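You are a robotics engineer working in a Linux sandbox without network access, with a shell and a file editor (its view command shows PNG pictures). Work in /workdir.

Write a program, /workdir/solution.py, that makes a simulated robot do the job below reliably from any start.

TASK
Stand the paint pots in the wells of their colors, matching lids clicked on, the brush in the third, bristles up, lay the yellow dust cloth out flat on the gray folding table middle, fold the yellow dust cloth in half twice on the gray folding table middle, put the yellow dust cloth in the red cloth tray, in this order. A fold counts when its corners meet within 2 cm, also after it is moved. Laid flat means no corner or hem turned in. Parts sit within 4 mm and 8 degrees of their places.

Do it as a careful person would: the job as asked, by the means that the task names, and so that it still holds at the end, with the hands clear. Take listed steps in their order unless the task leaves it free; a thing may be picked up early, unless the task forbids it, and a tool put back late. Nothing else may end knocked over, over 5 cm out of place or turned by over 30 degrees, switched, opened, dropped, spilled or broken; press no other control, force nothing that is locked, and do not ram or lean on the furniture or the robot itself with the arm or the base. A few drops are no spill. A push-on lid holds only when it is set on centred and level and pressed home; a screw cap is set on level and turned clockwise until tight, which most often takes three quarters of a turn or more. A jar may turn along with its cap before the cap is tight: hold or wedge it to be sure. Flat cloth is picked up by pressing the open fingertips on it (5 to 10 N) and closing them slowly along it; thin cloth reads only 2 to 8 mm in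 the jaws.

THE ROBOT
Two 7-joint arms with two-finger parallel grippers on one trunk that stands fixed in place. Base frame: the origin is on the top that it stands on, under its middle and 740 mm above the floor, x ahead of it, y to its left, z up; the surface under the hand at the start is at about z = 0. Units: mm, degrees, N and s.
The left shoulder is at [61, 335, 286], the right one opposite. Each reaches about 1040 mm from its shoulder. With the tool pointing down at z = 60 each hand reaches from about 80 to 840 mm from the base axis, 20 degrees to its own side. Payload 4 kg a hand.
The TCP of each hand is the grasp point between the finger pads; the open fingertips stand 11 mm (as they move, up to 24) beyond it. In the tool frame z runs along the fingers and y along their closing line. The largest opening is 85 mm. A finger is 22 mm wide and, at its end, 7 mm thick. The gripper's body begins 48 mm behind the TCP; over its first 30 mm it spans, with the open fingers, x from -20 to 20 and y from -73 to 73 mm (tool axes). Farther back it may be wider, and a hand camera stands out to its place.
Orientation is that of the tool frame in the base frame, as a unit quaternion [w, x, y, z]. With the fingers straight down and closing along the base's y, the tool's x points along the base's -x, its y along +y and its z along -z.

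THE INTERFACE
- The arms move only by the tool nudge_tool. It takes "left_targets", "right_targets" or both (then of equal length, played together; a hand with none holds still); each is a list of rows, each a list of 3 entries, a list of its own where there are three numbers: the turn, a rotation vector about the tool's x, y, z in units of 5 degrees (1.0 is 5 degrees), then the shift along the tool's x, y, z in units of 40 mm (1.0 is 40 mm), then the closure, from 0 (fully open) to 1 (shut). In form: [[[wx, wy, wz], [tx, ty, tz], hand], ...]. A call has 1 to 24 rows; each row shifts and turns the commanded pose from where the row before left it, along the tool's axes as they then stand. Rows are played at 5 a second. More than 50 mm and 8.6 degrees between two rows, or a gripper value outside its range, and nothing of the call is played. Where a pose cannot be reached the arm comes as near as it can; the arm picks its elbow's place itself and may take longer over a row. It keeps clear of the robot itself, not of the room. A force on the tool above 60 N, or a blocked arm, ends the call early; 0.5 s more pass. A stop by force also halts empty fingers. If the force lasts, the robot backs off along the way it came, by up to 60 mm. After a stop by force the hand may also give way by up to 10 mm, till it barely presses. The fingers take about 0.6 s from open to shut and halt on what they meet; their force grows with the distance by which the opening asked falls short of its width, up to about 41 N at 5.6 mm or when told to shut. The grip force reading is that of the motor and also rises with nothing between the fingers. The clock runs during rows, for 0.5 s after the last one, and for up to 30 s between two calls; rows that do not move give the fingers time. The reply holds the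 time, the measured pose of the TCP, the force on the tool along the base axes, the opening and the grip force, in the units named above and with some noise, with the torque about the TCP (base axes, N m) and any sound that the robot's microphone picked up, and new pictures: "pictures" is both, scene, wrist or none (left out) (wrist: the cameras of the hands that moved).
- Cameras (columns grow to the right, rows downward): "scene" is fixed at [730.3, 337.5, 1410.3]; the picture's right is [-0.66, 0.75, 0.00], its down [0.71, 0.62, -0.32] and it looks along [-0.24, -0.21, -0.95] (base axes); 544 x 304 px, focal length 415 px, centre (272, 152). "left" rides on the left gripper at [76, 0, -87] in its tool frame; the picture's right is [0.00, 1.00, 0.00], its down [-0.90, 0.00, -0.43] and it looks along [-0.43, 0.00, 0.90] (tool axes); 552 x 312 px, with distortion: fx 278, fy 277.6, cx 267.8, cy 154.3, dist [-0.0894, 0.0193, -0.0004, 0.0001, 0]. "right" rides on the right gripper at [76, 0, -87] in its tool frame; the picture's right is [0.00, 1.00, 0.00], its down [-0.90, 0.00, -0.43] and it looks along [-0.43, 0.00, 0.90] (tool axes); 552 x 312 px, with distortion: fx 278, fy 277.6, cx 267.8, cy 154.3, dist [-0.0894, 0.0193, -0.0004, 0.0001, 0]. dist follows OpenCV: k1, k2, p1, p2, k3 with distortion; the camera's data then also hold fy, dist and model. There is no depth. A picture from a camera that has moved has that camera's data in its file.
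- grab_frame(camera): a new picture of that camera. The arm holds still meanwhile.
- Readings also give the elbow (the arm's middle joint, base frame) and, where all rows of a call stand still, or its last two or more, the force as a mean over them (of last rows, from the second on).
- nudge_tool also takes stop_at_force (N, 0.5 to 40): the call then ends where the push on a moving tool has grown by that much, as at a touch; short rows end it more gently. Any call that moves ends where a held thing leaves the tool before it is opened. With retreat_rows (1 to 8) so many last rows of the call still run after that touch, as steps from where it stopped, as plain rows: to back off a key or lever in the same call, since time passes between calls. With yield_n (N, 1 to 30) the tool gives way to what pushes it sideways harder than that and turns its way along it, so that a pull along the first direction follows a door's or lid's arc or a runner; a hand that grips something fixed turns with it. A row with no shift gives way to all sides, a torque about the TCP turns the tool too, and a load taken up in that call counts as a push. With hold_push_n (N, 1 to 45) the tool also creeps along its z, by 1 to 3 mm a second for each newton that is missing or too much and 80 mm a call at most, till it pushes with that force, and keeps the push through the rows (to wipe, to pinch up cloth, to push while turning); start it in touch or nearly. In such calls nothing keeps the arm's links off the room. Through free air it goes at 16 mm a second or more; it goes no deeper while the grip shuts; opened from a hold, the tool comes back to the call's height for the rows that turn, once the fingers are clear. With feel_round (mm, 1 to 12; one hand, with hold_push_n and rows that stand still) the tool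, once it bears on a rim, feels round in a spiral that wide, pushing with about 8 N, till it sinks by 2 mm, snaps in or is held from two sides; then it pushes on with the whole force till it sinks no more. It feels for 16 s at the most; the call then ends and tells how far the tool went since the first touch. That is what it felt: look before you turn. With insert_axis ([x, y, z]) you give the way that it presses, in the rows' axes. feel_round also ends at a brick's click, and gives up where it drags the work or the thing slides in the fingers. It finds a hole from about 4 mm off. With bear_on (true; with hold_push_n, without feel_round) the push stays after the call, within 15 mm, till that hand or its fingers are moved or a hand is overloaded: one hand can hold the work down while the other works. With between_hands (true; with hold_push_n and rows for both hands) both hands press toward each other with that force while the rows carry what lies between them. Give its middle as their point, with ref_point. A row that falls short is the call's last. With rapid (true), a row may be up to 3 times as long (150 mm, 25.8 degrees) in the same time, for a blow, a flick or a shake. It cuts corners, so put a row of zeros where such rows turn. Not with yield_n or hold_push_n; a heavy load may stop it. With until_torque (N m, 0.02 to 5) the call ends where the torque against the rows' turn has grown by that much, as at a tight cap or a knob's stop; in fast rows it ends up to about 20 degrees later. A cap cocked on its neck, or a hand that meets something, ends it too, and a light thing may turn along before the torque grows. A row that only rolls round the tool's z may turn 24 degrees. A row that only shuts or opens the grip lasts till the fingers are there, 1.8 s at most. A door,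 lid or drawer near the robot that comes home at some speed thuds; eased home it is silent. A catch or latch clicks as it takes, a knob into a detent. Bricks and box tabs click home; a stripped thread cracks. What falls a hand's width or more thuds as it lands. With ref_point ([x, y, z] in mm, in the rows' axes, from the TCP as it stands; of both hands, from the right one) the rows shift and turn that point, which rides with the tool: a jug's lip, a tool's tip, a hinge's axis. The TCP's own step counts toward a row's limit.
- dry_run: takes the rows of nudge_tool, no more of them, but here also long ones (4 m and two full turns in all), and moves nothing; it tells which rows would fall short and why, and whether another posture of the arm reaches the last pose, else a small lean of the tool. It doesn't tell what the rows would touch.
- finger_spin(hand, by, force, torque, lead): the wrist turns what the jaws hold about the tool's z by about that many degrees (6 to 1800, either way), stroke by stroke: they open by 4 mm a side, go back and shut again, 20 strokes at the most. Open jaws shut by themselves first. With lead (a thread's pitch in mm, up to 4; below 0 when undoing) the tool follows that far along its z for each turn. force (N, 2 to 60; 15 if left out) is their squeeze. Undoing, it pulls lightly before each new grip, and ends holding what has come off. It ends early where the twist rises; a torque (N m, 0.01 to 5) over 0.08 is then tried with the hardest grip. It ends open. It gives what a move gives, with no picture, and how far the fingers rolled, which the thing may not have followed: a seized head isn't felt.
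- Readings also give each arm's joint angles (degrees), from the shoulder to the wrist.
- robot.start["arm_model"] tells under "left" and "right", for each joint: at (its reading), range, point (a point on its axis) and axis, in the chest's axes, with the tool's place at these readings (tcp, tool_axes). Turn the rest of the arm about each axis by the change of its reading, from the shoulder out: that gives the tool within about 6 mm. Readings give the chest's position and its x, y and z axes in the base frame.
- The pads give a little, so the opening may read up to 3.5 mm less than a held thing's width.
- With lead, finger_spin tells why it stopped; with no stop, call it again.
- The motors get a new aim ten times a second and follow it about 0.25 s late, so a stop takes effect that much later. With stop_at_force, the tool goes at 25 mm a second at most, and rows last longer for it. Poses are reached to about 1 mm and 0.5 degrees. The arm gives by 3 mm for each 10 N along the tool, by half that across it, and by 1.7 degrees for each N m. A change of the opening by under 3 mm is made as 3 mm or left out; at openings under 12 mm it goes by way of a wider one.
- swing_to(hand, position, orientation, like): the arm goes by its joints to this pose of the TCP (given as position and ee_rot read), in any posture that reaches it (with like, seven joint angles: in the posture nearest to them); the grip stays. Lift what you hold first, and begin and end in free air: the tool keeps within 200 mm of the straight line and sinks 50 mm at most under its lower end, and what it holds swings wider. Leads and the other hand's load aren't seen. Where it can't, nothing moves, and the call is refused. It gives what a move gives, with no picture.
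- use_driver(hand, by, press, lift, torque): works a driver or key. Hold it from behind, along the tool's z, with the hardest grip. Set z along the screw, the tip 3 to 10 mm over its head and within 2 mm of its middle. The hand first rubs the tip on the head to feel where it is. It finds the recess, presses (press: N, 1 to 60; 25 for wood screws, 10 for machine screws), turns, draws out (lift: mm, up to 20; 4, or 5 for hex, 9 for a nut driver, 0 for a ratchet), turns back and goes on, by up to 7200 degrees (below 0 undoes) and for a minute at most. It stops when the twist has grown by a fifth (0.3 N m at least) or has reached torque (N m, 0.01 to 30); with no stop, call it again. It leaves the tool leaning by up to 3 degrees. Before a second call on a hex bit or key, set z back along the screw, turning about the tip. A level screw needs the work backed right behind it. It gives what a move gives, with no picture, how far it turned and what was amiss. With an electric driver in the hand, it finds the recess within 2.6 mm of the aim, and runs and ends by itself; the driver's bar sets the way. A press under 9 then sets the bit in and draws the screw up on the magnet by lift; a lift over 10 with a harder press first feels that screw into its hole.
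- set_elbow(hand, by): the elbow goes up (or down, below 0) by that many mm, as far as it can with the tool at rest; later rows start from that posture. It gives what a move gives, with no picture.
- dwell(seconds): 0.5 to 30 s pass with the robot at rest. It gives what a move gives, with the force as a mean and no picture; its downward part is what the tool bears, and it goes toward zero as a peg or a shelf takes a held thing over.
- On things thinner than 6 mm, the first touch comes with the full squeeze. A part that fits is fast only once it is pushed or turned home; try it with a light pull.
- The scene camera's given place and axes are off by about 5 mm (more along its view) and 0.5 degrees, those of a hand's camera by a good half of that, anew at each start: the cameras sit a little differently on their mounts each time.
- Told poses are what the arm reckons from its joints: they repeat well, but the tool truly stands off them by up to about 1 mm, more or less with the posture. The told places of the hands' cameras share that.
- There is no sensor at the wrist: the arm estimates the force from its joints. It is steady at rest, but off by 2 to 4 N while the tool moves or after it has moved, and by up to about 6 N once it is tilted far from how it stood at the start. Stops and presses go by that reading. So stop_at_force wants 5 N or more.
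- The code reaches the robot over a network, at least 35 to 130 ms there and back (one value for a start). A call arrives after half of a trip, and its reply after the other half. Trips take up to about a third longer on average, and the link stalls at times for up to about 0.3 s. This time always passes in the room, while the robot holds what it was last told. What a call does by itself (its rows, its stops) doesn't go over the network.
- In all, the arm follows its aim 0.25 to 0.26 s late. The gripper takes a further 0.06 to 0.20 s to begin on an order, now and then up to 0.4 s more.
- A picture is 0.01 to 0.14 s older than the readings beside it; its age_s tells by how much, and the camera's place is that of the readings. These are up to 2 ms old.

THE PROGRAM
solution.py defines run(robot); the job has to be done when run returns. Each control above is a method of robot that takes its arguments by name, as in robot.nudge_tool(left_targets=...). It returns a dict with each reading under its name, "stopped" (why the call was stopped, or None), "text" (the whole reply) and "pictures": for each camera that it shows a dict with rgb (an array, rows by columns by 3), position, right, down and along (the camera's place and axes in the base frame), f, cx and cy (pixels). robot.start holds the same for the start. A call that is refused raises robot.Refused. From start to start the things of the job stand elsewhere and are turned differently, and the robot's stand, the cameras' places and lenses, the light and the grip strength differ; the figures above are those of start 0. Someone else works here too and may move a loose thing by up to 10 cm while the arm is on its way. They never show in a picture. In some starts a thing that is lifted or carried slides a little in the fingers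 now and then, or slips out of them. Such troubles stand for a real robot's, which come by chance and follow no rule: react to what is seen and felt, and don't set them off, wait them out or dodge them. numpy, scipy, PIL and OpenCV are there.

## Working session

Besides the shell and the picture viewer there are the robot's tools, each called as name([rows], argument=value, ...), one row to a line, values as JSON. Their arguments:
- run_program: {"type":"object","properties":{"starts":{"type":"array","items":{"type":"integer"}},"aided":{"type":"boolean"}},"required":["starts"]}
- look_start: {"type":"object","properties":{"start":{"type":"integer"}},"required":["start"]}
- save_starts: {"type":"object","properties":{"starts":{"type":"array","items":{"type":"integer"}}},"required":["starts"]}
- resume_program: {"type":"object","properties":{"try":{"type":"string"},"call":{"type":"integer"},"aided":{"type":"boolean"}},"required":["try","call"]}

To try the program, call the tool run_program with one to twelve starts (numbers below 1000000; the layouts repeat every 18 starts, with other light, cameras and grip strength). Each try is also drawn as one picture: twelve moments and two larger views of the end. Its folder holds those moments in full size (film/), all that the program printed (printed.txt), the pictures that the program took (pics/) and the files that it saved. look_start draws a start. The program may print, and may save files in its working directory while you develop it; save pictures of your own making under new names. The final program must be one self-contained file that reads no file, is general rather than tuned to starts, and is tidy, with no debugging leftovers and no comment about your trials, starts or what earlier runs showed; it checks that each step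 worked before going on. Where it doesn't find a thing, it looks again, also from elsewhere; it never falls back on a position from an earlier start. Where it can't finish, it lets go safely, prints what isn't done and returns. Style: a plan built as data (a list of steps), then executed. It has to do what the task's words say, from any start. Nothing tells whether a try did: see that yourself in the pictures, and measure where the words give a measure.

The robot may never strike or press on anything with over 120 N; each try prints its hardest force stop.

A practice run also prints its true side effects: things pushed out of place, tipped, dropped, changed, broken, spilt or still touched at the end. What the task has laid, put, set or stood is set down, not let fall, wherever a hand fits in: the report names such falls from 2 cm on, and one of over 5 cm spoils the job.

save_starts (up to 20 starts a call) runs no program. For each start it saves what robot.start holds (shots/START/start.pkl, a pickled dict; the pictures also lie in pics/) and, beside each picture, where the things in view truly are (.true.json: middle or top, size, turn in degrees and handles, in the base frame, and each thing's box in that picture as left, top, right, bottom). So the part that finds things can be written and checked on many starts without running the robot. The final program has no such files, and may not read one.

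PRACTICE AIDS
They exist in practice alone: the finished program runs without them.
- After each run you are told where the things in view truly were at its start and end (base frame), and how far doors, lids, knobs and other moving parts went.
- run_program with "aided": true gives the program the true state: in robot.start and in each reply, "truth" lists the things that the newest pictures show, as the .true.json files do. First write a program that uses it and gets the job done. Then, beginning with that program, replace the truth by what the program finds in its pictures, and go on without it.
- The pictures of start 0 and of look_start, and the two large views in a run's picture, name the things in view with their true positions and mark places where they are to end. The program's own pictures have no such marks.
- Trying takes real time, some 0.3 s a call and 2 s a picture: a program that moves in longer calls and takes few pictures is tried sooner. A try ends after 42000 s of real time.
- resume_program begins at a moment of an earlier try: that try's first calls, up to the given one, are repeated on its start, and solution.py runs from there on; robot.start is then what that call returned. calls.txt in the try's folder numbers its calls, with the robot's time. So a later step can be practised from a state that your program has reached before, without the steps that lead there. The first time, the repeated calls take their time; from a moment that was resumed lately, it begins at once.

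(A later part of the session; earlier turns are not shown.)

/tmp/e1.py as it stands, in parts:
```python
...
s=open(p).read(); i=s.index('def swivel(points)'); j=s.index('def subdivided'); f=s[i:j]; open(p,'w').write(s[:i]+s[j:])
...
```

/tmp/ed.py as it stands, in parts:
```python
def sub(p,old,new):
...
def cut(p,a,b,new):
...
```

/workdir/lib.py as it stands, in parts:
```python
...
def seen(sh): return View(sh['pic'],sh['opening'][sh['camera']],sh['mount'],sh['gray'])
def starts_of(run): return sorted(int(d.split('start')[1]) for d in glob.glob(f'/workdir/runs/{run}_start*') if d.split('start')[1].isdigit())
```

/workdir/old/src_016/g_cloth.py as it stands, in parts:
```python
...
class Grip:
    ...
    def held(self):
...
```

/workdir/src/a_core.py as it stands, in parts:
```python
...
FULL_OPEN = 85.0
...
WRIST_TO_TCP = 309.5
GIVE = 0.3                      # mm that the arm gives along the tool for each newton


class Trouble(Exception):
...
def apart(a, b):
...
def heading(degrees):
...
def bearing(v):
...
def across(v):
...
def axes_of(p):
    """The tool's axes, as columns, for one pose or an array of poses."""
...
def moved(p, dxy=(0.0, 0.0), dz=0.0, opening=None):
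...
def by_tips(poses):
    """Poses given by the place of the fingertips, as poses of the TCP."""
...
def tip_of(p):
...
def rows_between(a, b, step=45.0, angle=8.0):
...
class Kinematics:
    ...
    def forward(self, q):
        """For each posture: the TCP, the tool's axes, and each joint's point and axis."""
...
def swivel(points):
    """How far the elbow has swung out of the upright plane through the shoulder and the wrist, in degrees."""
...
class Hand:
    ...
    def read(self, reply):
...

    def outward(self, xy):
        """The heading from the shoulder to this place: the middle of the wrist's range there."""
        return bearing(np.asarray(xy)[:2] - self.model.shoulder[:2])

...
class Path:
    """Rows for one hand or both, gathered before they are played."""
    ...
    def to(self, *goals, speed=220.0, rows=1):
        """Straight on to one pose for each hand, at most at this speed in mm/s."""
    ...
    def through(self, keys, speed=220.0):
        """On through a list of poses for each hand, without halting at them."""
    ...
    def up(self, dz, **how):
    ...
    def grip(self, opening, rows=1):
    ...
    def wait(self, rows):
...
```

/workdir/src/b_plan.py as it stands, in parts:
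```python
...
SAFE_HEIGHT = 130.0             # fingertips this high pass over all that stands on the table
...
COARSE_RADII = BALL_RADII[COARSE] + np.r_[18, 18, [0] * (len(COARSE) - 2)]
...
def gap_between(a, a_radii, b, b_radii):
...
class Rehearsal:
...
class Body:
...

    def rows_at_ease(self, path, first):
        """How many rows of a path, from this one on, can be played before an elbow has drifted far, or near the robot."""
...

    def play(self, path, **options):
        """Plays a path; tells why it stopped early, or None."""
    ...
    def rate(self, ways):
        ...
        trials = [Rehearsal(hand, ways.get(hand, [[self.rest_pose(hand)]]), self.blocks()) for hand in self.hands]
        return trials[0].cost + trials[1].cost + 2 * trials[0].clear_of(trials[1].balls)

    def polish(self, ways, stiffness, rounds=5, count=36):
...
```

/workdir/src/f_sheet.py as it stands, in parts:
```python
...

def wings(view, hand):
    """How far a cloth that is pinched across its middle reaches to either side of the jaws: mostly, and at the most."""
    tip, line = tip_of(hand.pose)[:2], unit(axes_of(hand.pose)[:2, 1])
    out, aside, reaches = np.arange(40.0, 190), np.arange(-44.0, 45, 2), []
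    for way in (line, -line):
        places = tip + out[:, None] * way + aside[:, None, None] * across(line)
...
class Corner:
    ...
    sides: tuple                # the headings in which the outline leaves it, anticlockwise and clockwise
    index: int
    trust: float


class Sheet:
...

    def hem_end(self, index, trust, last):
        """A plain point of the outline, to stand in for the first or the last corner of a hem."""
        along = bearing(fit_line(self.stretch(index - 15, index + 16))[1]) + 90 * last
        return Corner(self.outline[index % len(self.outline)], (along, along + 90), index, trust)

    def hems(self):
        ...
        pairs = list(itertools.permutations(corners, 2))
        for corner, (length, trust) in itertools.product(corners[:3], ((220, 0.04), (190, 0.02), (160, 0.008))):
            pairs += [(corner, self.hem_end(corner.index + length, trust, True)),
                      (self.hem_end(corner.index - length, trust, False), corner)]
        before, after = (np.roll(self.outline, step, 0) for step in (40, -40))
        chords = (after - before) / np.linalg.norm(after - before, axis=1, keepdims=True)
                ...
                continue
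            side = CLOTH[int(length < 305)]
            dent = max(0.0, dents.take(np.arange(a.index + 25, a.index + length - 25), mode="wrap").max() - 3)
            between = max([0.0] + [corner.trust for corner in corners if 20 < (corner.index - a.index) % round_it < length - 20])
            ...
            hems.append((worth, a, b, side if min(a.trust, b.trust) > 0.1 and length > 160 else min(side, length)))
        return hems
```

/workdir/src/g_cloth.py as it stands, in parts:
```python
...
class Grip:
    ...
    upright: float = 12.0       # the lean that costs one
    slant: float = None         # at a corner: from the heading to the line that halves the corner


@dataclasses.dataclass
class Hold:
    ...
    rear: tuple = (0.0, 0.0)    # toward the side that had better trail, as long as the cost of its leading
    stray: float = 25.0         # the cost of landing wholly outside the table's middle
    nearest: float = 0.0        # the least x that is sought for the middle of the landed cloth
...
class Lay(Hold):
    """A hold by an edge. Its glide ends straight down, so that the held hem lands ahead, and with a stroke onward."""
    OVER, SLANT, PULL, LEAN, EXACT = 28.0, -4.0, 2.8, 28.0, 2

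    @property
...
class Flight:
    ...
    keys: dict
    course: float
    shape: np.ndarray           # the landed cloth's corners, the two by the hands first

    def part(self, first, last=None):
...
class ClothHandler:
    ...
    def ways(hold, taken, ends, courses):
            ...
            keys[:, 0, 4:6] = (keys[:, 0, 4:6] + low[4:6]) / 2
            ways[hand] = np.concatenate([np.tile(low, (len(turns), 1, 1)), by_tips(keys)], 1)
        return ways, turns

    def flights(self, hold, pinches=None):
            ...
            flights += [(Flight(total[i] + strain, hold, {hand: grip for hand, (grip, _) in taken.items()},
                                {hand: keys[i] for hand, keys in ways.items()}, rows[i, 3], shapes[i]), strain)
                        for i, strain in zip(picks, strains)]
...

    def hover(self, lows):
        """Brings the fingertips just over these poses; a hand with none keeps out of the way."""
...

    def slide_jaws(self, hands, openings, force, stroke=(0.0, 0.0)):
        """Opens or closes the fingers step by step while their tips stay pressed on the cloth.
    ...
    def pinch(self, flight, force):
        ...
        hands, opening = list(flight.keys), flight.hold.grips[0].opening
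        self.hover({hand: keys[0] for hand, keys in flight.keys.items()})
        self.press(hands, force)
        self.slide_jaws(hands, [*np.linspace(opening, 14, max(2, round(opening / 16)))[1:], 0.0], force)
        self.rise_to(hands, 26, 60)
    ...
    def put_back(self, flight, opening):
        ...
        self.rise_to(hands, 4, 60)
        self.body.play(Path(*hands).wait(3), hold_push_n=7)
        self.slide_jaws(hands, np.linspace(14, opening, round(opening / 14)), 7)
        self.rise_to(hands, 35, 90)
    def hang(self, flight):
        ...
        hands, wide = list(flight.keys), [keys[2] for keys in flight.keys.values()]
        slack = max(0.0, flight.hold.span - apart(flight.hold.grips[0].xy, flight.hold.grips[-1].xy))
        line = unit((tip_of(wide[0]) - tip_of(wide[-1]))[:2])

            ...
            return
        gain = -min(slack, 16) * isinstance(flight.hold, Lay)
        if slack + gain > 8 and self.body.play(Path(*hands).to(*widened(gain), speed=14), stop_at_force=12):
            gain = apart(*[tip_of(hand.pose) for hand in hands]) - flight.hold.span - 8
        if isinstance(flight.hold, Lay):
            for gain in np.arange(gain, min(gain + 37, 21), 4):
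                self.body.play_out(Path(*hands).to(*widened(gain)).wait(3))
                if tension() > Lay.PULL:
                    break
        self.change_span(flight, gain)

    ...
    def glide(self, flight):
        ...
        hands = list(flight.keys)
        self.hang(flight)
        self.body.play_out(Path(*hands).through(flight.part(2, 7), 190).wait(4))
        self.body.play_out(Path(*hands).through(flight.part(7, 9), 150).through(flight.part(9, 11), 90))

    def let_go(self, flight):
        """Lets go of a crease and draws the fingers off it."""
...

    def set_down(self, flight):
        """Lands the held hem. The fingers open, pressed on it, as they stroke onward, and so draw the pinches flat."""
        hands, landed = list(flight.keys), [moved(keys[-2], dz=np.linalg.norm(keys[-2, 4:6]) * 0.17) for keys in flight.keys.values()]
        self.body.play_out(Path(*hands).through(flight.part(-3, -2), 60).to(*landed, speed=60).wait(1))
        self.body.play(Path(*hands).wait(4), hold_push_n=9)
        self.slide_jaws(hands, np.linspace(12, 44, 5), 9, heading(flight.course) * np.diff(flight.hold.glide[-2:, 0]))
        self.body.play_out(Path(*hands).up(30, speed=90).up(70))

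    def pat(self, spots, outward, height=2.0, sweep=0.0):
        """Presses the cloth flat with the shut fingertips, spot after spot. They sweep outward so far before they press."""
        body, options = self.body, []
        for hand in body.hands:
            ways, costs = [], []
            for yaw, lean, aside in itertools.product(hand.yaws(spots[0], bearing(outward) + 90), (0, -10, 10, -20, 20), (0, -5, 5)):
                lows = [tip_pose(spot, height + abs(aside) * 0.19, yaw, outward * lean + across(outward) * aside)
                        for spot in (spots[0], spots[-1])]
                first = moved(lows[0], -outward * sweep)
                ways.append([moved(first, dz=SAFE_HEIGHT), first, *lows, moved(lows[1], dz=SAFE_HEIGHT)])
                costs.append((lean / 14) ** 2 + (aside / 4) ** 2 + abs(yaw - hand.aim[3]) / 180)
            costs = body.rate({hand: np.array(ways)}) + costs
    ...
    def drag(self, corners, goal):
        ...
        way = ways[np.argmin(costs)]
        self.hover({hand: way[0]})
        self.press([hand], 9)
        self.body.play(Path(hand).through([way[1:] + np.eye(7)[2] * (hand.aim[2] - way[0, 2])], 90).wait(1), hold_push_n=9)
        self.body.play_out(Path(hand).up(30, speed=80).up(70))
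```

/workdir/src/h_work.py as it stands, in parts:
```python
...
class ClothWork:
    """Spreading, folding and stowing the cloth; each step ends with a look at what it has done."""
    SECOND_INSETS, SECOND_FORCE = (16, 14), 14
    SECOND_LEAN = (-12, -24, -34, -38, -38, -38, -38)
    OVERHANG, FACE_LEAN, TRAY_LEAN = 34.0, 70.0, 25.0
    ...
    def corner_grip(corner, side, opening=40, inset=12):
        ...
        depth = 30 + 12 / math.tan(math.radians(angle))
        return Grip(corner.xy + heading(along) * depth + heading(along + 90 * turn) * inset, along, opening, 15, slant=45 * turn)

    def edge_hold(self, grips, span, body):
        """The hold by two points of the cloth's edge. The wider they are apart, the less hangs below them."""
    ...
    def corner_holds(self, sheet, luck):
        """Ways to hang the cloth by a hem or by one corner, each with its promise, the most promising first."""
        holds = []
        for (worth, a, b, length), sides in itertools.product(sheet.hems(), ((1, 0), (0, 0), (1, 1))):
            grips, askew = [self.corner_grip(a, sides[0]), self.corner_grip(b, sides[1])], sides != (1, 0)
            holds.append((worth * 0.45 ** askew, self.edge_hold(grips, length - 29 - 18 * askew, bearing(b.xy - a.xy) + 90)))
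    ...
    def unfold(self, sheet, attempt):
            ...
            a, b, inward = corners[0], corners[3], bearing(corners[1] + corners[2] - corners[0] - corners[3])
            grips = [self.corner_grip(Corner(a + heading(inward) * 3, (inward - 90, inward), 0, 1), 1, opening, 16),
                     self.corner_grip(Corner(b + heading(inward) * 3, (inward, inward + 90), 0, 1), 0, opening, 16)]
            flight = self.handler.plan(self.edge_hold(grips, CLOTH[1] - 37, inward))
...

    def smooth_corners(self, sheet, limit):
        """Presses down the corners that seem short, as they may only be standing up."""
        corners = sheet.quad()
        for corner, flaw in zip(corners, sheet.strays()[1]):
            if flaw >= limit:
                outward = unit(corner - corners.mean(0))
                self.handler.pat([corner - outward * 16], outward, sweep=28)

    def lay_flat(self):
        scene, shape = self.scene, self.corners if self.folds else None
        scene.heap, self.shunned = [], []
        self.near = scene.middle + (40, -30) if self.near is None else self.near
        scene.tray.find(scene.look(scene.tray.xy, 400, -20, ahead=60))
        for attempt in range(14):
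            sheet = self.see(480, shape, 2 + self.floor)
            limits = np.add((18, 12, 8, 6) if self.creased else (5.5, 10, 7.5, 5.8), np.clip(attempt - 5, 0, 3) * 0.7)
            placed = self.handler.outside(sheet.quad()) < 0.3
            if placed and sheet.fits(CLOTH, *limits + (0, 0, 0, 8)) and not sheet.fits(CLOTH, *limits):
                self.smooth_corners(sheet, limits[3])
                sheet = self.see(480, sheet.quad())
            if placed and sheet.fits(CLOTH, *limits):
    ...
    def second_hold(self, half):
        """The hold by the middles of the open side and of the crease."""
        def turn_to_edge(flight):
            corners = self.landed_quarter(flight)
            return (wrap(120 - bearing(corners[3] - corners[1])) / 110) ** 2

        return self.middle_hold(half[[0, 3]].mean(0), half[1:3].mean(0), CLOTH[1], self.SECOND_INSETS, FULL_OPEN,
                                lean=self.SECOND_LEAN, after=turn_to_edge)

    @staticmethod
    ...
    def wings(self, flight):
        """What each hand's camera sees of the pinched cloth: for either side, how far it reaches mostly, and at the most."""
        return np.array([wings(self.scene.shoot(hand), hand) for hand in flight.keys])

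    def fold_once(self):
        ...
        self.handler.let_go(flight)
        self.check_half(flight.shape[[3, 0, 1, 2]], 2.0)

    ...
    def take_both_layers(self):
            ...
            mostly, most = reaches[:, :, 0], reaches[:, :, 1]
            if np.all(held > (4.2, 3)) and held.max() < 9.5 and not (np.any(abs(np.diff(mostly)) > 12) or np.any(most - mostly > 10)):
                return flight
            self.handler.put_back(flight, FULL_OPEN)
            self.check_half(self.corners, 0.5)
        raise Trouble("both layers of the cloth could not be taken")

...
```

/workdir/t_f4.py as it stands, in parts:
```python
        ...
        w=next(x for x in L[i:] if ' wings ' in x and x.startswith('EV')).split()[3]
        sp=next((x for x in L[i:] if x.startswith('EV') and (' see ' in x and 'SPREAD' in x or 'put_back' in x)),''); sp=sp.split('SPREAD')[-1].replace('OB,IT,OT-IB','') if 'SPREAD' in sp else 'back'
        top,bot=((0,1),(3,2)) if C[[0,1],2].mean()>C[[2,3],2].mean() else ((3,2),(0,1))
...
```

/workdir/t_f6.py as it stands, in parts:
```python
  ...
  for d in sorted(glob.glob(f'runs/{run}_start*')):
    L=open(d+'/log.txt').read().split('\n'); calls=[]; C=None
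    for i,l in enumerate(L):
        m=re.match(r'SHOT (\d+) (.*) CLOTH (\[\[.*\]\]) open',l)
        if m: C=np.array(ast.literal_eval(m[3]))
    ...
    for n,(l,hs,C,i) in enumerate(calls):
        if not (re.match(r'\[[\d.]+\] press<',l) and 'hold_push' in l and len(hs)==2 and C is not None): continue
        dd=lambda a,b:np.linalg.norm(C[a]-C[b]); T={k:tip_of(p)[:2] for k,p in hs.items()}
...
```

```bash
cd /workdir && cat > t_f1.py <<'EOF'
"""t_f1.py RUN..: first folds: top layer against bottom layer (ahead, left), and the pinch's miss of the true middles"""
import sys,re,glob,ast
import numpy as np
from lib import axes_of, tip_of, heading, across, unit
f=lambda s:np.array([float(v) for v in s.split()])
for run in sys.argv[1:]:
  for d in sorted(glob.glob(f'runs/{run}_start*')):
    L=open(d+'/log.txt').read().split('\n'); C=None
    for i,l in enumerate(L):
        m=re.match(r'SHOT (\d+) (.*) CLOTH (\[\[.*\]\]) open',l)
        if m: C=np.array(ast.literal_eval(m[3]))+.5*np.sign(np.array(ast.literal_eval(m[3])))
        m=re.match(r'EV \d+ pinch F1 (\[.*?\]) (\w\w) o(\d+) .* c(-?\d+)',l)
        if not m: continue
        j=next(k for k in range(i,0,-1) if re.match(r'\[[\d.]+\] press<',L[k]) and 'hold_push' in L[k])
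        hs={L[j+k][5]:f(L[j+k].split('|')[0][7:]) for k in (1,2)}
        k=next((k for k in range(i,len(L)) if L[k].startswith('EV') and (' see ' in L[k] or 'put_back' in L[k])),None)
        if k is None or 'put_back' in L[k]: continue
        D=next(np.array(ast.literal_eval(re.search(r'CLOTH (\[\[.*\]\]) open',L[x])[1])) for x in range(k,0,-1) if L[x].startswith('SHOT'))
        u=heading(int(m[4])); fr=np.c_[u,across(u)]
        top,bot=((0,1),(3,2)) if D[[0,1],2].mean()>D[[2,3],2].mean() else ((3,2),(0,1))
        off=[((D[a]-D[b])[:2]@fr).round().astype(int).tolist() for a,b in zip(top,bot)]
        if D[top[0],:2]@fr[:,1]<D[top[1],:2]@fr[:,1]: off=off[::-1]
        v=unit((C[list(bot)].mean(0)-C[list(top)].mean(0))[:2]); miss={}
        for h,p in hs.items():
            t=tip_of(p)[:2]; mids=[C[[0,3],:2].mean(0),C[[1,2],:2].mean(0)]; mid=min(mids,key=lambda x:np.linalg.norm(x-t))
            miss['L' if (t-C[:,:2].mean(0))@across(v)>0 else 'R']=f"{h}{(t-mid)@v:+.1f}"
        nxt=next((x for x in L[k+1:] if x.startswith(('EV','PRINT'))),'')
        print(f"{d[6:].replace('_start',':')} o{m[3]} c{m[4]} top{top[0]} L {miss['L']} R {miss['R']} off {off} {L[k].split('|')[0].split('see')[1]} {'REJ' if 'PRINT' in nxt else ''}".replace(', ',','))
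EOF
python3 t_f1.py 026 027
```

```text
26:55 o54 c-15 top0 L l-2.3 R r-1.5 off [[0,2],[2,6]]  [278,168,275,165] w2 c3  
26:56 o54 c-30 top0 L l+1.5 R r-0.5 off [[-5,5],[-17,-2]]  [279,169,276,170] w1 c5  
26:68 o54 c45 top3 L l+3.5 R r+0.8 off [[1,10],[-9,8]]  [284,172,276,166] w1 c7  
26:68 o54 c-30 top0 L l+2.2 R r+1.6 off [[-23,-22],[6,-24]]  [300,165,281,166] w21 c23  REJ
26:71 o54 c-30 top0 L l+0.4 R r-2.8 off [[-3,1],[-3,-1]]  [278,167,276,167] w2 c2  
26:73 o54 c135 top3 L r+2.9 R l+1.1 off [[-4,8],[-4,2]]  [274,166,280,168] w1 c3  
26:74 o54 c45 top3 L l+3.9 R r+0.3 off [[-4,9],[-2,8]]  [284,170,279,164] w3 c4  
26:75 o54 c45 top3 L l+2.2 R r-0.6 off [[-6,6],[-4,4]]  [280,169,278,169] w1 c6  
26:76 o54 c-15 top3 L r+1.4 R l+0.7 off [[71,-17],[4,15]]  [274,171,271,161] w4 c6  
26:80 o54 c45 top3 L l+0.2 R r-0.9 off [[-1,5],[-4,1]]  [281,169,279,163] w1 c7  
26:88 o54 c-15 top3 L r+3.7 R l-2.2 off [[19,-18],[2,-5]]  [278,170,273,169] w2 c7  
27:83 o46 c-15 top0 L l-1.6 R r-2.8 off [[0,5],[-3,7]]  [280,168,277,170] w2.2 c10.5  REJ
27:85 o46 c-30 top0 L l+0.2 R r-3.7 off [[-2,-1],[0,4]]  [273,170,275,167] w1.3 c4.0  
27:85 o46 c30 top3 L l-2.2 R r-0.3 off [[0,0],[-2,6]]  [277,169,276,168] w1.7 c3.7  
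27:86 o46 c-15 top3 L l-1.5 R r-0.3 off [[2,1],[-3,2]]  [279,171,278,167] w1.4 c6.4  
27:86 o46 c-90 top3 L r+0.5 R l+0.6 off [[-1,3],[-3,5]]  [281,169,269,169] w2.7 c5.7  
27:86 o46 c15 top3 L r-1.1 R l-0.5 off [[1,-7],[5,-10]]  [283,171,277,166] w1.9 c4.8  REJ
27:87 o46 c-15 top0 L l+1.2 R r-0.6 off [[-3,-1],[-1,3]]  [277,170,276,170] w0.9 c3.3  
27:89 o46 c-15 top0 L l+1.1 R r-5.1 off [[-2,-1],[0,3]]  [276,171,274,168] w2.2 c5.0  
27:90 o46 c-15 top0 L l-0.2 R r-3.6 off [[2,3],[-4,0]]  [275,170,279,162] w2.1 c3.0  REJ
27:90 o46 c-15 top3 L l-1.4 R r-3.1 off [[1,1],[-3,3]]  [274,169,276,170] w1.4 c2.9  
27:91 o46 c-15 top0 L l-0.9 R r-4.4 off [[1,1],[0,7]]  [277,171,278,166] w1.0 c4.6  
27:92 o46 c-15 top0 L l+0.3 R r-3.5 off [[-2,-11],[22,-4]]  [278,165,272,166] w2.5 c6.3  
27:92 o46 c45 top3 L l-0.7 R r+1.0 off [[-4,5],[-4,8]]  [282,169,270,166] w3.9 c5.8  REJ
27:92 o46 c-15 top0 L l+0.9 R r-2.2 off [[-1,1],[-2,6]]  [277,170,274,166] w1.8 c4.6  
27:93 o46 c45 top3 L l-2.2 R r-1.7 off [[-5,2],[-1,5]]  [276,170,272,171] w1.5 c3.4  
27:94 o46 c-15 top0 L l+1.9 R r-1.1 off [[0,-1],[-3,3]]  [274,170,277,164] w2.7 c10.5  REJ
27:94 o46 c150 top3 L r-1.7 R l-5.2 off [[-3,4],[-3,2]]  [268,169,278,163] w1.6 c5.4  
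27:95 o46 c30 top0 L l-1.6 R r-2.8 off [[-4,-1],[-4,0]]  [275,171,275,170] w1.5 c4.2  
27:95 o46 c-30 top0 L l-1.6 R r+1.8 off [[-3,5],[-7,6]]  [281,170,274,171] w1.4 c4.4  
```

```bash
cd /workdir && cat > t_f7.py <<'EOF'
"""t_f7.py RUN..: second folds: skew and pinch offset toward the leading wing, against the result"""
import sys,re,glob,ast
import numpy as np
from lib import axes_of, tip_of, heading, unit
f=lambda s:np.array([float(v) for v in s.split()])
cl=lambda x:np.array(ast.literal_eval(re.search(r'CLOTH (\[\[.*\]\]) open',x)[1]))
for run in sys.argv[1:]:
  for d in sorted(glob.glob(f'runs/{run}_start*')):
    L=open(d+'/log.txt').read().split('\n'); calls=[]; C=None
    for i,l in enumerate(L):
        if l.startswith('SHOT') and 'CLOTH' in l: C=cl(l)+.5
        if l.startswith('['):
            j=i+1; hs={}
            while j<len(L) and L[j][:7] in ('     l ','     r '):
                x=L[j]; hs[x[5]]=f(x.split('|')[0][7:]); j+=1
            calls.append((l,hs,C,i))
    for n,(l,hs,C,i) in enumerate(calls):
        if not (re.match(r'\[[\d.]+\] press<',l) and 'hold_push' in l and len(hs)==2 and C is not None): continue
        dd=lambda a,b:np.linalg.norm(C[a]-C[b]); T={k:tip_of(p)[:2] for k,p in hs.items()}
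        if not (dd(0,3)<30 and dd(1,2)<30 and dd(0,1)>200 and np.linalg.norm(T['l']-T['r'])<170): continue
        o=min(T,key=lambda k:np.linalg.norm(T[k]-C[:,:2].mean(0))); c='lr'.replace(o,'')
        m=next((m for m in range(n+1,len(calls)) if re.search('let_go|put_back|press<',calls[m][0])),None)
        if m is None or 'let_go' not in calls[m][0]: continue
        before=calls[m-1][1]; after=calls[m][1]; u=unit((tip_of(after[o])-tip_of(before[o]))[:2]); s=np.sign(axes_of(before[o])[:2,1]@u)
        lead=axes_of(hs[o])[:2,1]*s; D=next((cl(x) for x in L[calls[m][3]:] if x.startswith('SHOT') and 'CLOTH' in x),None)
        if D is None: continue
        top,bot=((0,1),(3,2)) if C[[0,1],2].mean()>C[[2,3],2].mean() else ((3,2),(0,1))
        k=int((C[top[1]]-C[top[0]])[:2]@lead>0); OB,OT,IB,IT=top[k],top[1-k],bot[k],bot[1-k]
        mid=lambda p:C[list(p),:2].mean(0); r=lambda a:int(round((D[a]-D[IB])[:2]@u))
        sp=max(np.linalg.norm(D[a]-D[b]) for a in range(4) for b in range(4))
        print(f"{d[6:].replace('_start',':')} {o} o{hs[o][6]:.0f} lead {s:+.0f}y skew {(mid(top)-mid(bot))@lead:+.1f} pinch-outer {(T[o]-mid(top))@lead:+.1f} pinch-inner {(T[o]-mid(bot))@lead:+.1f} read {before[o][6]} OB {r(OB)} IT {r(IT)} OT {r(OT)} spread {sp:.0f}")
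EOF
python3 t_f7.py 022 024 025 026 027
```

```text
24:20 l o56 lead -1y skew -5.9 pinch-outer +8.8 pinch-inner +2.9 read 3.9 OB 30 IT -2 OT 1 spread 34
24:28 r o86 lead +1y skew +1.9 pinch-outer -0.6 pinch-inner +1.4 read 3.6 OB 8 IT -7 OT 4 spread 16
24:30 l o56 lead -1y skew -0.5 pinch-outer +0.7 pinch-inner +0.2 read 4.9 OB 11 IT -3 OT 1 spread 15
24:35 r o86 lead +1y skew -0.8 pinch-outer +2.1 pinch-inner +1.2 read 4.9 OB 15 IT -3 OT -2 spread 19
24:46 l o56 lead -1y skew -0.6 pinch-outer +0.6 pinch-inner -0.0 read 4.8 OB 12 IT -2 OT 3 spread 15
25:69 r o55 lead +1y skew -1.7 pinch-outer +0.7 pinch-inner -1.0 read 3.5 OB 9 IT -2 OT 27 spread 35
26:55 r o86 lead -1y skew -3.4 pinch-outer +4.3 pinch-inner +0.9 read 3.7 OB 26 IT 14 OT 16 spread 27
26:56 r o86 lead -1y skew -0.8 pinch-outer -0.8 pinch-inner -1.6 read 3.7 OB 26 IT 12 OT 18 spread 36
26:73 l o86 lead -1y skew -4.9 pinch-outer +0.7 pinch-inner -4.2 read 4.1 OB 35 IT 12 OT 13 spread 38
26:75 r o86 lead +1y skew +5.0 pinch-outer -0.3 pinch-inner +4.7 read 4.9 OB 7 IT -15 OT -4 spread 23
26:80 l o86 lead +1y skew -2.5 pinch-outer +1.5 pinch-inner -0.9 read 4.4 OB 11 IT -5 OT -3 spread 16
26:88 r o86 lead -1y skew -11.4 pinch-outer +1.3 pinch-inner -10.1 read 3.6 OB 27 IT 21 OT 10 spread 35
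27:85 l o86 lead -1y skew -1.4 pinch-outer +1.6 pinch-inner +0.2 read 4.5 OB 16 IT -2 OT -3 spread 20
27:87 r o86 lead -1y skew -1.2 pinch-outer +1.7 pinch-inner +0.6 read 5.3 OB 7 IT -5 OT -2 spread 15
27:89 r o86 lead +1y skew +1.0 pinch-outer +1.1 pinch-inner +2.0 read 4.4 OB 10 IT -6 OT 2 spread 16
27:92 r o86 lead -1y skew +7.4 pinch-outer -6.0 pinch-inner +1.4 read 4.4 OB 10 IT -10 OT 9 spread 21
```

```bash
cd /workdir && cat /tmp/ed.py && cat > /tmp/e1.py <<'EOF'
import sys; sys.path.insert(0,'/tmp')
from ed import *
# ---- core
sub('src/a_core.py','''GIVE = 0.3                      # mm that the arm gives along the tool for each newton
''','''GIVE = 0.3                      # mm that the arm gives along the tool for each newton
JOINT_GIVE = np.array([0.07, 0.075, 0.06, 0.05, 0, 0, 0])       # degrees that each joint gives for each N m
''')
sub('src/a_core.py','''    def outward(self, xy):
''','''    def braced(self, force):
        """The aim that keeps the hand in its place, and level, while the arm gives under this push from below."""
        _, _, points, axes = self.model.forward(self.joints[None])
        levers = np.cross(axes[0], tip_of(self.pose) - points[0])
        turns = JOINT_GIVE * levers[:, 2] * force / 1000
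        shift, tilt = np.radians(turns) @ levers, turns @ axes[0]
        return self.aim - (shift[0], shift[1], 0, 0, -tilt[1], tilt[0], 0)

    def outward(self, xy):
''')
# ---- plan
cut('src/b_plan.py','    def rows_at_ease(self, path, first):','    def play(self, path, **options):','''    def foresee(self, rows):
        """For each hand at each of its rows: how far its elbow will have swung, and the arm's gap to the rest of the robot."""
        trials = [Rehearsal(hand, [poses], [self.table], 1, True) for hand, poses in rows.items()]
        between = gap_between(trials[0].balls, COARSE_RADII, trials[1].balls, COARSE_RADII) if len(trials) == 2 else math.inf
        return (np.array([trial.swivel[0] for trial in trials]),
                np.array([np.minimum(trial.trunk_gap, between + 12)[0, ::4] for trial in trials]))

    def rows_at_ease(self, path, first):
        """How many rows of a path, from this one on, can be played before an elbow has drifted far, or near the robot."""
        rows = {hand: np.array(path.rows[hand][first:first + 25]) for hand in path.hands}
        if not any(len(poses) > 2 and rows_between(poses.min(0), poses.max(0)) > 1.2 for poses in rows.values()):
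            return 24
        swivels, gaps = self.foresee({hand: poses[::2] for hand, poses in rows.items()})
        return min([24, *2 * np.flatnonzero(np.any((swivels > 50) | (swivels > 14) & (gaps < 22), 0)) - 2])

''')
sub('src/b_plan.py','''        return trials[0].cost + trials[1].cost + 2 * trials[0].clear_of(trials[1].balls)
''','''        return sum(trial.cost + tightest(trial.trunk_gap[:, -4:], 19, 36) for trial in trials) \\
            + 2 * trials[0].clear_of(trials[1].balls)
''')
# ---- sheet
sub('src/f_sheet.py','''def wings(view, hand):
    """How far a cloth that is pinched across its middle reaches to either side of the jaws: mostly, and at the most."""
    tip, line = tip_of(hand.pose)[:2], unit(axes_of(hand.pose)[:2, 1])
    out, aside, reaches = np.arange(40.0, 190), np.arange(-44.0, 45, 2), []
''','''def wings(view, hand, line):
    """How far a cloth that is pinched across its middle reaches along a line and against it: mostly, and at the most."""
    tip, out, aside, reaches = tip_of(hand.pose)[:2], np.arange(40.0, 190), np.arange(-44.0, 45, 2), []
''')
sub('src/f_sheet.py','''    index: int
    trust: float
''','''    index: int = 0
    trust: float = 1.0
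    curled: bool = False        # whether its very tip is turned under
''')
sub('src/f_sheet.py','''        for corner, (length, trust) in itertools.product(corners[:3], ((220, 0.04), (190, 0.02), (160, 0.008))):
            pairs += [(corner, self.hem_end(corner.index + length, trust, True)),
                      (self.hem_end(corner.index - length, trust, False), corner)]
''','''        for corner in corners[:3]:
            pairs += [(corner, self.hem_end(corner.index + 220, True)), (self.hem_end(corner.index - 220, False), corner)]
        sides = (self.quad() - np.roll(self.quad(), 1, 0)) * (self.area > 0.65 * np.prod(CLOTH))
''')
sub('src/f_sheet.py','''    def hem_end(self, index, trust, last):''','''    def hem_end(self, index, last):''')
sub('src/f_sheet.py','''(along, along + 90), index, trust)''','''(along, along + 90), index, 0.04)''')
sub('src/f_sheet.py','''            side = CLOTH[int(length < 305)]
''','''            side = CLOTH[int(length < 305 and abs(sides @ unit(b.xy - a.xy)).max() < 292)]
''')
sub('src/f_sheet.py','''        return hems
''','''        return [hem for hem in hems if hem[3] > 210]

    def curled_hems(self, held):
        """Where the cloth lies open but for the tip of a corner, other than the ones last held: the hems that end there."""
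        quad = self.quad()
        quad, flaws = (values[::int(np.sign(cv2.contourArea(np.float32(quad), True)))] for values in (quad, self.strays()[1]))
        corners = [Corner(xy, (bearing(quad[(i + 1) % 4] - xy), bearing(quad[i - 1] - xy)),
                          curled=flaw > 8.5 and all(apart(xy, other) > 70 for other in held))
                   for i, (xy, flaw) in enumerate(zip(quad, flaws))]
        return [((0.4, 1.0)[short] * (a.curled + b.curled), a, b, CLOTH[short]) for a, b in zip(corners, corners[1:] + corners[:1])
                for short in [int(apart(a.xy, b.xy) < 295)] if (a.curled or b.curled) and self.fits(CLOTH, 22, 16, 12, 28)]
''')
# ---- cloth handler
g='src/g_cloth.py'
sub(g,'''    slant: float = None         # at a corner: from the heading to the line that halves the corner
''','''    slant: float = None         # at a corner: from the heading to the line that halves the corner
    curled: bool = False        # at a corner: whether its tip is turned under
''')
sub(g,'''    stray: float = 25.0 ''','''    bias: float = 0.0           # of the pinches, toward the side that will trail
    stray: float = 25.0 ''')
sub(g,'''    OVER, SLANT, PULL, LEAN, EXACT = 28.0, -4.0, 2.8, 28.0, 2
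''','''    OVER, SLANT, BACK, PULL, LEAN, EXACT = 28.0, -4.0, 22.0, 2.8, 28.0, 2
''')
sub(g,'''    course: float
    shape: np.ndarray ''','''    course: float
    ahead: np.ndarray           # at the pinch: toward the side of the cloth that will lead
    shape: np.ndarray ''')
sub(g,'''            ways[hand] = np.concatenate([np.tile(low, (len(turns), 1, 1)), by_tips(keys)], 1)
''','''            ways[hand] = np.concatenate([np.tile(low, (len(turns), 1, 1)), by_tips(keys)], 1)
            ways[hand][:, :2, :2] -= hold.bias * np.array([[heading(angle)] for angle in courses - turns])
''')
sub(g,'''            total = cost + rows[:, 0] + (turns / 120) ** 2 \\
                + np.maximum(0, np.array([heading(angle) for angle in rows[:, 3] - turns]) @ hold.rear)
''','''            ahead = np.array([heading(angle) for angle in rows[:, 3] - turns])
            total = cost + rows[:, 0] + (turns / 120) ** 2 + np.maximum(0, ahead @ hold.rear)
''')
sub(g,'''rows[i, 3], shapes[i]), strain)''','''rows[i, 3], ahead[i], shapes[i]), strain)''')
cut(g,'    def hover(self, lows):','    def slide_jaws(','''    def press(self, lows, force):
        """Sets the fingertips on the cloth at these poses; a hand with none keeps out of the way."""
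        body = self.body
        body.travel({hand: moved(lows[hand], dz=SAFE_HEIGHT) if hand in lows else body.rest_pose(hand) for hand in body.hands})
        body.play_out(Path(*lows).to(*[moved(low, dz=14) for low in lows.values()]))
        for hand in lows:
            hand.aim = moved(hand.pose, opening=hand.aim[6])
        body.play_out(Path(*lows).to(*[moved(low, dz=1) for low in lows.values()], rows=2))
        self.bear_down(list(lows), force)

    def bear_down(self, hands, force):
        self.body.play(Path(*hands).to(*[hand.braced(force) for hand in hands], rows=3).wait(1), hold_push_n=force)

''')
sub(g,'''        self.hover({hand: keys[0] for hand, keys in flight.keys.items()})
        self.press(hands, force)
''','''        self.press({hand: keys[0] for hand, keys in flight.keys.items()}, force)
''')
sub(g,'''        self.body.play(Path(*hands).wait(3), hold_push_n=7)
''','''        self.bear_down(hands, 7)
''')
sub(g,'''        slack = max(0.0, flight.hold.span - apart(flight.hold.grips[0].xy, flight.hold.grips[-1].xy))
''','''        by_hem = isinstance(flight.hold, Lay)
        slack = max(-8.0 * by_hem, flight.hold.span - apart(flight.hold.grips[0].xy, flight.hold.grips[-1].xy))
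''')
sub(g,'''        gain = -min(slack, 16) * isinstance(flight.hold, Lay)
''','''        gain, idle = -min(slack, 16) * by_hem, None
''')
sub(g,'''        if isinstance(flight.hold, Lay):
            for gain in np.arange(gain, min(gain + 37, 21), 4):
                self.body.play_out(Path(*hands).to(*widened(gain)).wait(3))
                if tension() > Lay.PULL:
                    break
''','''        for gain in np.arange(gain, min(gain + 37, 25), 4) if by_hem else ():
            self.body.play_out(Path(*hands).to(*widened(gain)).wait(3))
            idle = np.clip(tension(), 0, 4) if idle is None else idle
            if tension() - idle > Lay.PULL:
                break
''')
sub(g,'''        self.hang(flight)
        self.body.play_out(Path(*hands).through(flight.part(2, 7), 190).wait(4))
''','''        self.hang(flight)
        self.body.raise_elbows(hands, 15)
        self.body.play_out(Path(*hands).through(flight.part(2, 7), 190).wait(4))
        self.body.raise_elbows(hands, 12)
''')
cut(g,'    def set_down(self, flight):','    def pat(','''    def set_down(self, flight):
        """Lands the held hem. The fingers open, pressed on it, as they stroke onward, and so draw the pinches flat.

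        A curled tip is first wiped open on the table. Where the arms have no room for all this, the hem is just let go."""
        body, hands, onward = self.body, list(flight.keys), heading(flight.course)
        body.raise_elbows(hands, 9)
        path = Path(*hands)
        if body.foresee({hand: np.vstack([hand.aim, keys[-3:]]) for hand, keys in flight.keys.items()})[1].min() < 14:
            body.play_out(path.grip(44, 3).up(100))
            return
        if any(grip.curled for grip in flight.grips.values()):
            path.to(*[moved(keys[-3], -onward * Lay.BACK, -1) for keys in flight.keys.values()], speed=60)
        landed = [moved(keys[-2], dz=np.linalg.norm(keys[-2, 4:6]) * 0.17) for keys in flight.keys.values()]
        body.play_out(path.through(flight.part(-3, -2), 60).to(*landed, speed=60).wait(1))
        self.bear_down(hands, 9)
        self.slide_jaws(hands, np.linspace(12, 44, 5), 9, onward * np.diff(flight.hold.glide[-2:, 0]))
        body.play_out(Path(*hands).up(30, speed=90).up(70))

''')
sub(g,'''        self.hover({hand: way[0]})
        self.press([hand], 9)
''','''        self.press({hand: way[0]}, 9)
''')
# ---- work
h='src/h_work.py'
sub(h,'''    SECOND_INSETS, SECOND_FORCE = (16, 14), 14
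''','''    SECOND_INSETS, SECOND_FORCE, SECOND_BIAS = (16, 14), 14, 3.5
''')
sub(h,'''        return Grip(corner.xy + heading(along) * depth + heading(along + 90 * turn) * inset, along, opening, 15, slant=45 * turn)
''','''        return Grip(corner.xy + heading(along) * depth + heading(along + 90 * turn) * inset, along, opening, 15,
                    slant=45 * turn, curled=corner.curled)
''')
sub(h,'''        holds = []
        for (worth, a, b, length), sides in itertools.product(sheet.hems(), ((1, 0), (0, 0), (1, 1))):
''','''        holds, curled = [], sheet.curled_hems(self.laid.shape[:2] if self.laid else ())
        hems = curled + [(worth * (0.15 if curled else 1), *hem) for worth, *hem in sheet.hems()]
        for (worth, a, b, length), sides in itertools.product(hems, ((1, 0), (0, 0), (1, 1))):
''')
sub(h,'''(inward - 90, inward), 0, 1)''','''(inward - 90, inward))''')
sub(h,'''(inward, inward + 90), 0, 1)''','''(inward, inward + 90))''')
cut(h,'    def smooth_corners(self, sheet, limit):','    def lay_flat(self):','''    def smooth_corners(self, sheet, limit):
        """Presses down the corners that stand up or have just been uncurled; tells whether there were any.

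        A tip that lies turned under is not pressed, for that would set its crease."""
        corners, flaws, flight = sheet.quad(), sheet.strays()[1], self.laid
        wiped = [keys[-1] for hand, keys in flight.keys.items() if flight.grips[hand].curled] if flight else []
        due = [(corner, flaw) for corner, flaw in zip(corners, flaws) if flaw >= limit or any(apart(corner, p) < 70 for p in wiped)]
        if any(10.5 < flaw < 16 for flaw in flaws):
            return False
        for corner, flaw in due:
            outward = unit(corner - corners.mean(0))
            self.handler.pat([corner - outward * np.clip(flaw, 13, 20)], outward, sweep=28)
        return bool(due)

''')
sub(h,'''            if placed and sheet.fits(CLOTH, *limits + (0, 0, 0, 8)) and not sheet.fits(CLOTH, *limits):
                self.smooth_corners(sheet, limits[3])
                sheet''','''            if placed and sheet.fits(CLOTH, *limits[:3] + 1.5, 27) and self.smooth_corners(sheet, limits[3]):
                sheet''')
sub(h,'''        """The hold by the middles of the open side and of the crease."""
''','''        """The hold by the middles of the open side and of the crease.

        The half that leads comes underneath and falls a little short. The bias makes up for that, and so does the way
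        in which a top layer comes to lie: slightly to the left of the lower one."""
''')
sub(h,'''        return self.middle_hold(half[[0, 3]].mean(0), half[1:3].mean(0), CLOTH[1], self.SECOND_INSETS, FULL_OPEN,
                                lean=self.SECOND_LEAN, after=turn_to_edge)
''','''        a, b = half[[0, 3]].mean(0), half[1:3].mean(0)
        return self.middle_hold(a, b, CLOTH[1], self.SECOND_INSETS, FULL_OPEN, lean=self.SECOND_LEAN,
                                bias=self.SECOND_BIAS, rear=-5 * across(unit(b - a)), after=turn_to_edge)
''')
sub(h,'''for either side, how far it reaches mostly, and at the most."""
        return np.array([wings(self.scene.shoot(hand), hand) for hand in flight.keys])''','''for the leading and the trailing side, how far it reaches."""
        return np.array([wings(self.scene.shoot(hand), hand, flight.ahead) for hand in flight.keys])''')
sub(h,'''self.check_half(flight.shape[[3, 0, 1, 2]], 2.0)''','''self.check_half(flight.shape[[3, 0, 1, 2]], 4.0)''')
sub(h,'''            if np.all(held > (4.2, 3)) and held.max() < 9.5 and not (np.any(abs(np.diff(mostly)) > 12) or np.any(most - mostly > 10)):
                return flight
            self.handler.put_back(flight, FULL_OPEN)
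            self.check_half(self.corners, 0.5)
''','''            uneven = np.any(abs(np.diff(mostly) + 2 * self.SECOND_BIAS) > 11) or np.any(most - mostly > 10)
            if np.all(held > (4.2, 3)) and held.max() < 9.5 and not uneven:
                return flight
            self.handler.put_back(flight, FULL_OPEN)
            sheet = self.see(360, self.corners)
            self.corners = ordered(sheet.quad(), self.corners)
            if not sheet.fits(HALF, 32, 8, 10, 8.5):
                break
''')
sub(h,'> 0.072','> 0.088')
EOF
python3 /tmp/e1.py && ./build.sh && grep -n "hover\|\.press(" src/[a-z]_*.py src/dev*.py; cat t_fake.py | head -50
```

```text
def sub(p,old,new):
    s=open(p).read(); assert s.count(old)==1,(p,s.count(old),old[:70]); open(p,'w').write(s.replace(old,new))
def cut(p,a,b,new):
    s=open(p).read(); assert s.count(a)==1,(p,s.count(a),a); i=s.index(a); j=s.index(b,i) if b else len(s); open(p,'w').write(s[:i]+new+s[j:])
src/e_parts.py:242:    def carry(self, part, hover, foot):
src/e_parts.py:245:        side, lifted = np.r_[unit(across(hover - start)), np.zeros(5)], self.held_place()[2] + 20
src/e_parts.py:247:            keys = start + np.outer([0, 0, 0.35, 0.7, 1, 1], hover - start) + np.outer([0, 0, bow, bow, 0, 0], side)
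src/e_parts.py:248:            keys[1:5, 2] = hover[2] - foot + np.maximum(low, [lifted, lifted, foot, foot])
src/e_parts.py:253:        above = steps[..., 2:3] - hover[2] + foot - others[:, 5]
src/g_cloth.py:279:        self.press({hand: keys[0] for hand, keys in flight.keys.items()}, force)
src/g_cloth.py:409:        self.press({hand: way[0]}, 9)
import sys,os,time,pickle
os.environ['OMP_NUM_THREADS']='1'
import lib,numpy as np,cv2
from fake import Fake
src=open('solution.py').read()
HV={}
for L,items in pickle.load(open('heaps.pk','rb')).items():
    v=lib.View.__new__(lib.View); v.__dict__=items[0][1]; HV[L]=v
for n in map(int,sys.argv[1:]):
    M={}; exec(src,M); globals().update({k:v for k,v in M.items() if k in 'Body Scene ClothWork ClothHandler rectangle spun Trouble table_top Sheet Corner bearing unit tip_of apart'.split()})
    r=Fake(n,M); b=Body(r); sc=Scene(b); T=r.T; hc=np.array(T['pot holder']['centre'][:2]); sc.middle=hc-(400,34); b.table=table_top(sc.middle[1]+450)
    sc.holder.xy=hc; sc.tray.xy=np.array(T['red cloth tray']['centre'][:2]); sc.tray.yaw=T['red cloth tray']['yaw']; sc.tray.find=lambda *a:True
    for p in sc.parts.values(): p.xy=sc.holder.well(p.colour); p.foot=47 if 'lid' in p.name else 5
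    st=dict(poly=None,lays=0,t=time.time()); hv=HV.get(n%18); C=np.array(T['yellow dust cloth']['own_corners'])[:,:2]; LAYS=int(os.environ.get('LAYS',1))
    if hv is None: st['poly']=C
    class V:
        def plan(s,z,centre,reach,step):
            if st['poly'] is None: return hv.plan(z,centre,reach,step)
            line=np.arange(-reach,reach+.5); g=np.stack(np.meshgrid(centre[0]+line,centre[1]+line,indexing='ij'),-1); m=np.zeros(g.shape[:2],'u1')
            cv2.fillPoly(m,[np.round(st['poly']-g[0,0])[:,::-1].astype('i4')],1)
            return g,(m[...,None]*np.array([0,.24,-1.3])).astype('f4'),np.ones(m.shape,bool)
    sc.shoot=V
    W=ClothWork(sc); H=W.handler; glide,drag,pinch,tf=H.glide,H.drag,H.pinch,W.tray_flight; out=[]
    def _glide(p):
        glide(p); Q=p.shape; h=p.hold
        if h.body is None: st['poly']=rectangle(Q.mean(0),p.course,h.length+4,h.width+(3 if h.width>200 else 0))
        elif len(h.grips)==2:
            w=272 if h.width<300 else 332; P=rectangle(Q.mean(0),p.course,604-w,w); st['lays']+=1
            if st['lays']<LAYS or h.span<235: P=np.vstack([P[0]+(P[3]-P[0])*.1,P[0]+(P[1]-P[0])*.15,P[1:]])
            st['poly']=P
        else: st['poly']=np.array([(Q[0]+Q[1])/2,Q[0]*.4+Q[3]*.6,(Q[2]+Q[3])/2,Q[1]*.6+Q[2]*.4])
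    def _pinch(p,force):
        hold=p.hold; k='fold' if hold.body is None else f'{len(hold.grips)}c s{hold.span:.0f}'
        at=''.join(f' {np.argmin(d)}@{d.min():.0f}' for g in hold.grips for d in [np.linalg.norm(C-g.xy,axis=1)]) if st['poly'] is None else ''
        out.append(f"{k}{at}: {p.cost:.0f} at {p.shape.mean(0).round().astype(int)} c{p.course:.0f} o{H.outside(p.shape):.2f} {time.time()-st['t']:.0f}s"); st['t']=time.time()
        pinch(p,force); return np.array([5.,5.] if force>12 else [2.5]*len(hold.grips))
    W.gapes=lambda h: False
    W.wings=lambda fl: np.full((2,2,2),100.)
    def _drag(c,g): drag(c,g); st['poly']=g
    def _tf():
        k,o=tf(); st['poly']=rectangle(sc.tray.xy,sc.tray.yaw,168,139); out.append(f'tray:{b.rate({b.left:k[None]})[0]:.0f}'); return k,o
    H.glide,H.pinch,H.drag,W.tray_flight=_glide,_pinch,_drag,_tf
    sw=r.swing_to
    def _sw(**k):
        f=sys._getframe(2); names=[]; g=f.f_locals.get('goals'); hs=f.f_locals['self'].hands
        while f and len(names)<5: names.append(f.f_code.co_name); f=f.f_back
        out.append('SWING'+(f"\n {k['hand']} {names[2:]} from {[(h.aim[:6].round().astype(int).tolist(),np.degrees(h.joints).round().astype(int).tolist()) for h in hs]} to {[(h.side,p[:6].round().astype(int).tolist()) for h,p in g.items()]}\n" if os.environ.get('V') else '')); return sw(**k)
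    r.swing_to=_sw; pat=H.pat
    def _pat(*a,**k):
        t=r.r['clock']; pat(*a,**k)
```

```bash
cd /workdir && (python3 t_fake.py 0 1 2 3 4 5 6 7 8 > /tmp/f1.txt 2>&1 &  python3 t_fake.py 9 10 11 12 13 14 15 16 17 > /tmp/f2.txt 2>&1; wait); cat /tmp/f1.txt /tmp/f2.txt | cut -c1-330
```

```text
0  [200 100] 230 s | 2c s243 2@25 3@34: 9 at [230 100] c-45 o0.03 5s | fold: 4 at [240  70] c-15 o0.00 5s | fold: 2 at [220  70] c45 o0.00 2s | tray:1
1  [200 100] 236 s | 2c s243 2@33 3@35: 10 at [230 130] c-45 o0.05 4s | fold: 4 at [240  70] c-15 o0.00 5s | fold: 2 at [220  70] c45 o0.00 3s | tray:2
2  [150 100] 257 s | 2c s243 2@33 3@27: 12 at [230 100] c-45 o0.11 4s | SWING | fold: 9 at [230  70] c-15 o0.00 5s | fold: 8 at [230 100] c-120 o0.00 3s | tray:2
3  [250  50] 284 s | 2c s191 0@57 1@38: 11 at [230 -40] c60 o0.15 5s | 2c s243: 10 at [250  50] c-90 o0.00 4s | fold: 3 at [270  20] c-30 o0.00 4s | fold: 3 at [250  50] c60 o0.00 2s | tray:1
4  [200 150] 338 s | 2c s191 2@34 3@72: 11 at [250 120] c-45 o0.06 4s | 2c s243: 17 at [290  90] c90 o0.18 7s | 2c s243: 8 at [250 120] c-45 o0.08 9s | fold: 5 at [280 150] c-15 o0.00 4s | fold: 3 at [240  90] c45 o0.00 2s | tray:1 | SWING
5  [250  50] 282 s | 2c s191 2@36 3@32: 10 at [270  50] c-60 o0.01 4s | 2c s243: 5 at [290  50] c90 o0.00 5s | fold: 2 at [270  20] c30 o0.00 4s | fold: 2 at [270  50] c60 o0.00 3s | tray:2
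6  [200 150] 239 s | 2c s243 2@32 3@31: 9 at [230 120] c-45 o0.05 5s | fold: 5 at [280 150] c-15 o0.00 4s | fold: 3 at [240  90] c45 o0.00 2s | tray:2
7  [200 150] 293 s | 2c s304 3@35 1@34: 12 at [250 150] c60 o0.05 6s | 2c s243: 9 at [230 120] c-45 o0.05 14s | fold: 5 at [280 150] c-15 o0.00 4s | fold: 3 at [240  90] c45 o0.00 2s | tray:1
8  [200 100] 231 s | 2c s243 2@33 3@34: 9 at [230 100] c-45 o0.03 4s | fold: 4 at [240  70] c-15 o0.00 4s | fold: 2 at [220  70] c45 o0.00 2s | tray:1
9  [150  50] 242 s | 2c s243 2@32 3@33: 17 at [230  80] c-45 o0.13 4s | fold: 5 at [230  80] c-15 o0.00 7s | fold: 2 at [210 -10] c60 o0.00 3s | tray:2
10  [250 100] 234 s | 2c s243 2@33 3@34: 5 at [270 100] c-45 o0.02 5s | fold: 3 at [270  70] c-15 o0.00 5s | fold: 2 at [270  70] c60 o0.00 2s | tray:2
11  [250 150] 242 s | 2c s243 2@33 3@35: 12 at [270 180] c-30 o0.03 3s | fold: 4 at [270 120] c-15 o0.00 4s | fold: 3 at [270 120] c60 o0.00 3s | tray:1
12  [250 100] 228 s | 2c s243 2@33 3@34: 5 at [270 100] c-45 o0.02 5s | fold: 3 at [270  70] c-15 o0.00 5s | fold: 2 at [270  70] c60 o0.00 3s | tray:1
13  [250  50] 274 s | 2c s191 2@58 3@32: 5 at [270  50] c-45 o0.02 4s | 2c s243: 9 at [270  50] c90 o0.00 8s | fold: 2 at [270  20] c30 o0.00 5s | fold: 2 at [270  50] c60 o0.00 3s | tray:2
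14 (true) [200 100] 237 s | 2c s243: 13 at [230  70] c-60 o0.04 4s | fold: 5 at [240  70] c-15 o0.00 5s | fold: 2 at [220  70] c45 o0.00 3s | tray:2
15  [200 150] 236 s | 2c s243 2@36 3@32: 14 at [210 120] c-45 o0.04 4s | fold: 8 at [280 180] c-15 o0.00 4s | fold: 3 at [240  90] c45 o0.00 2s | tray:1
16  [200 100] 240 s | 2c s243 2@34 3@22: 10 at [230 130] c-45 o0.05 4s | fold: 4 at [240  70] c-15 o0.00 5s | fold: 2 at [220  70] c45 o0.00 3s | tray:1
17 (true) [250 100] 227 s | 2c s243: 10 at [230 100] c-60 o0.01 5s | fold: 4 at [270  70] c-15 o0.00 5s | fold: 2 at [270  70] c60 o0.00 3s | tray:2
```

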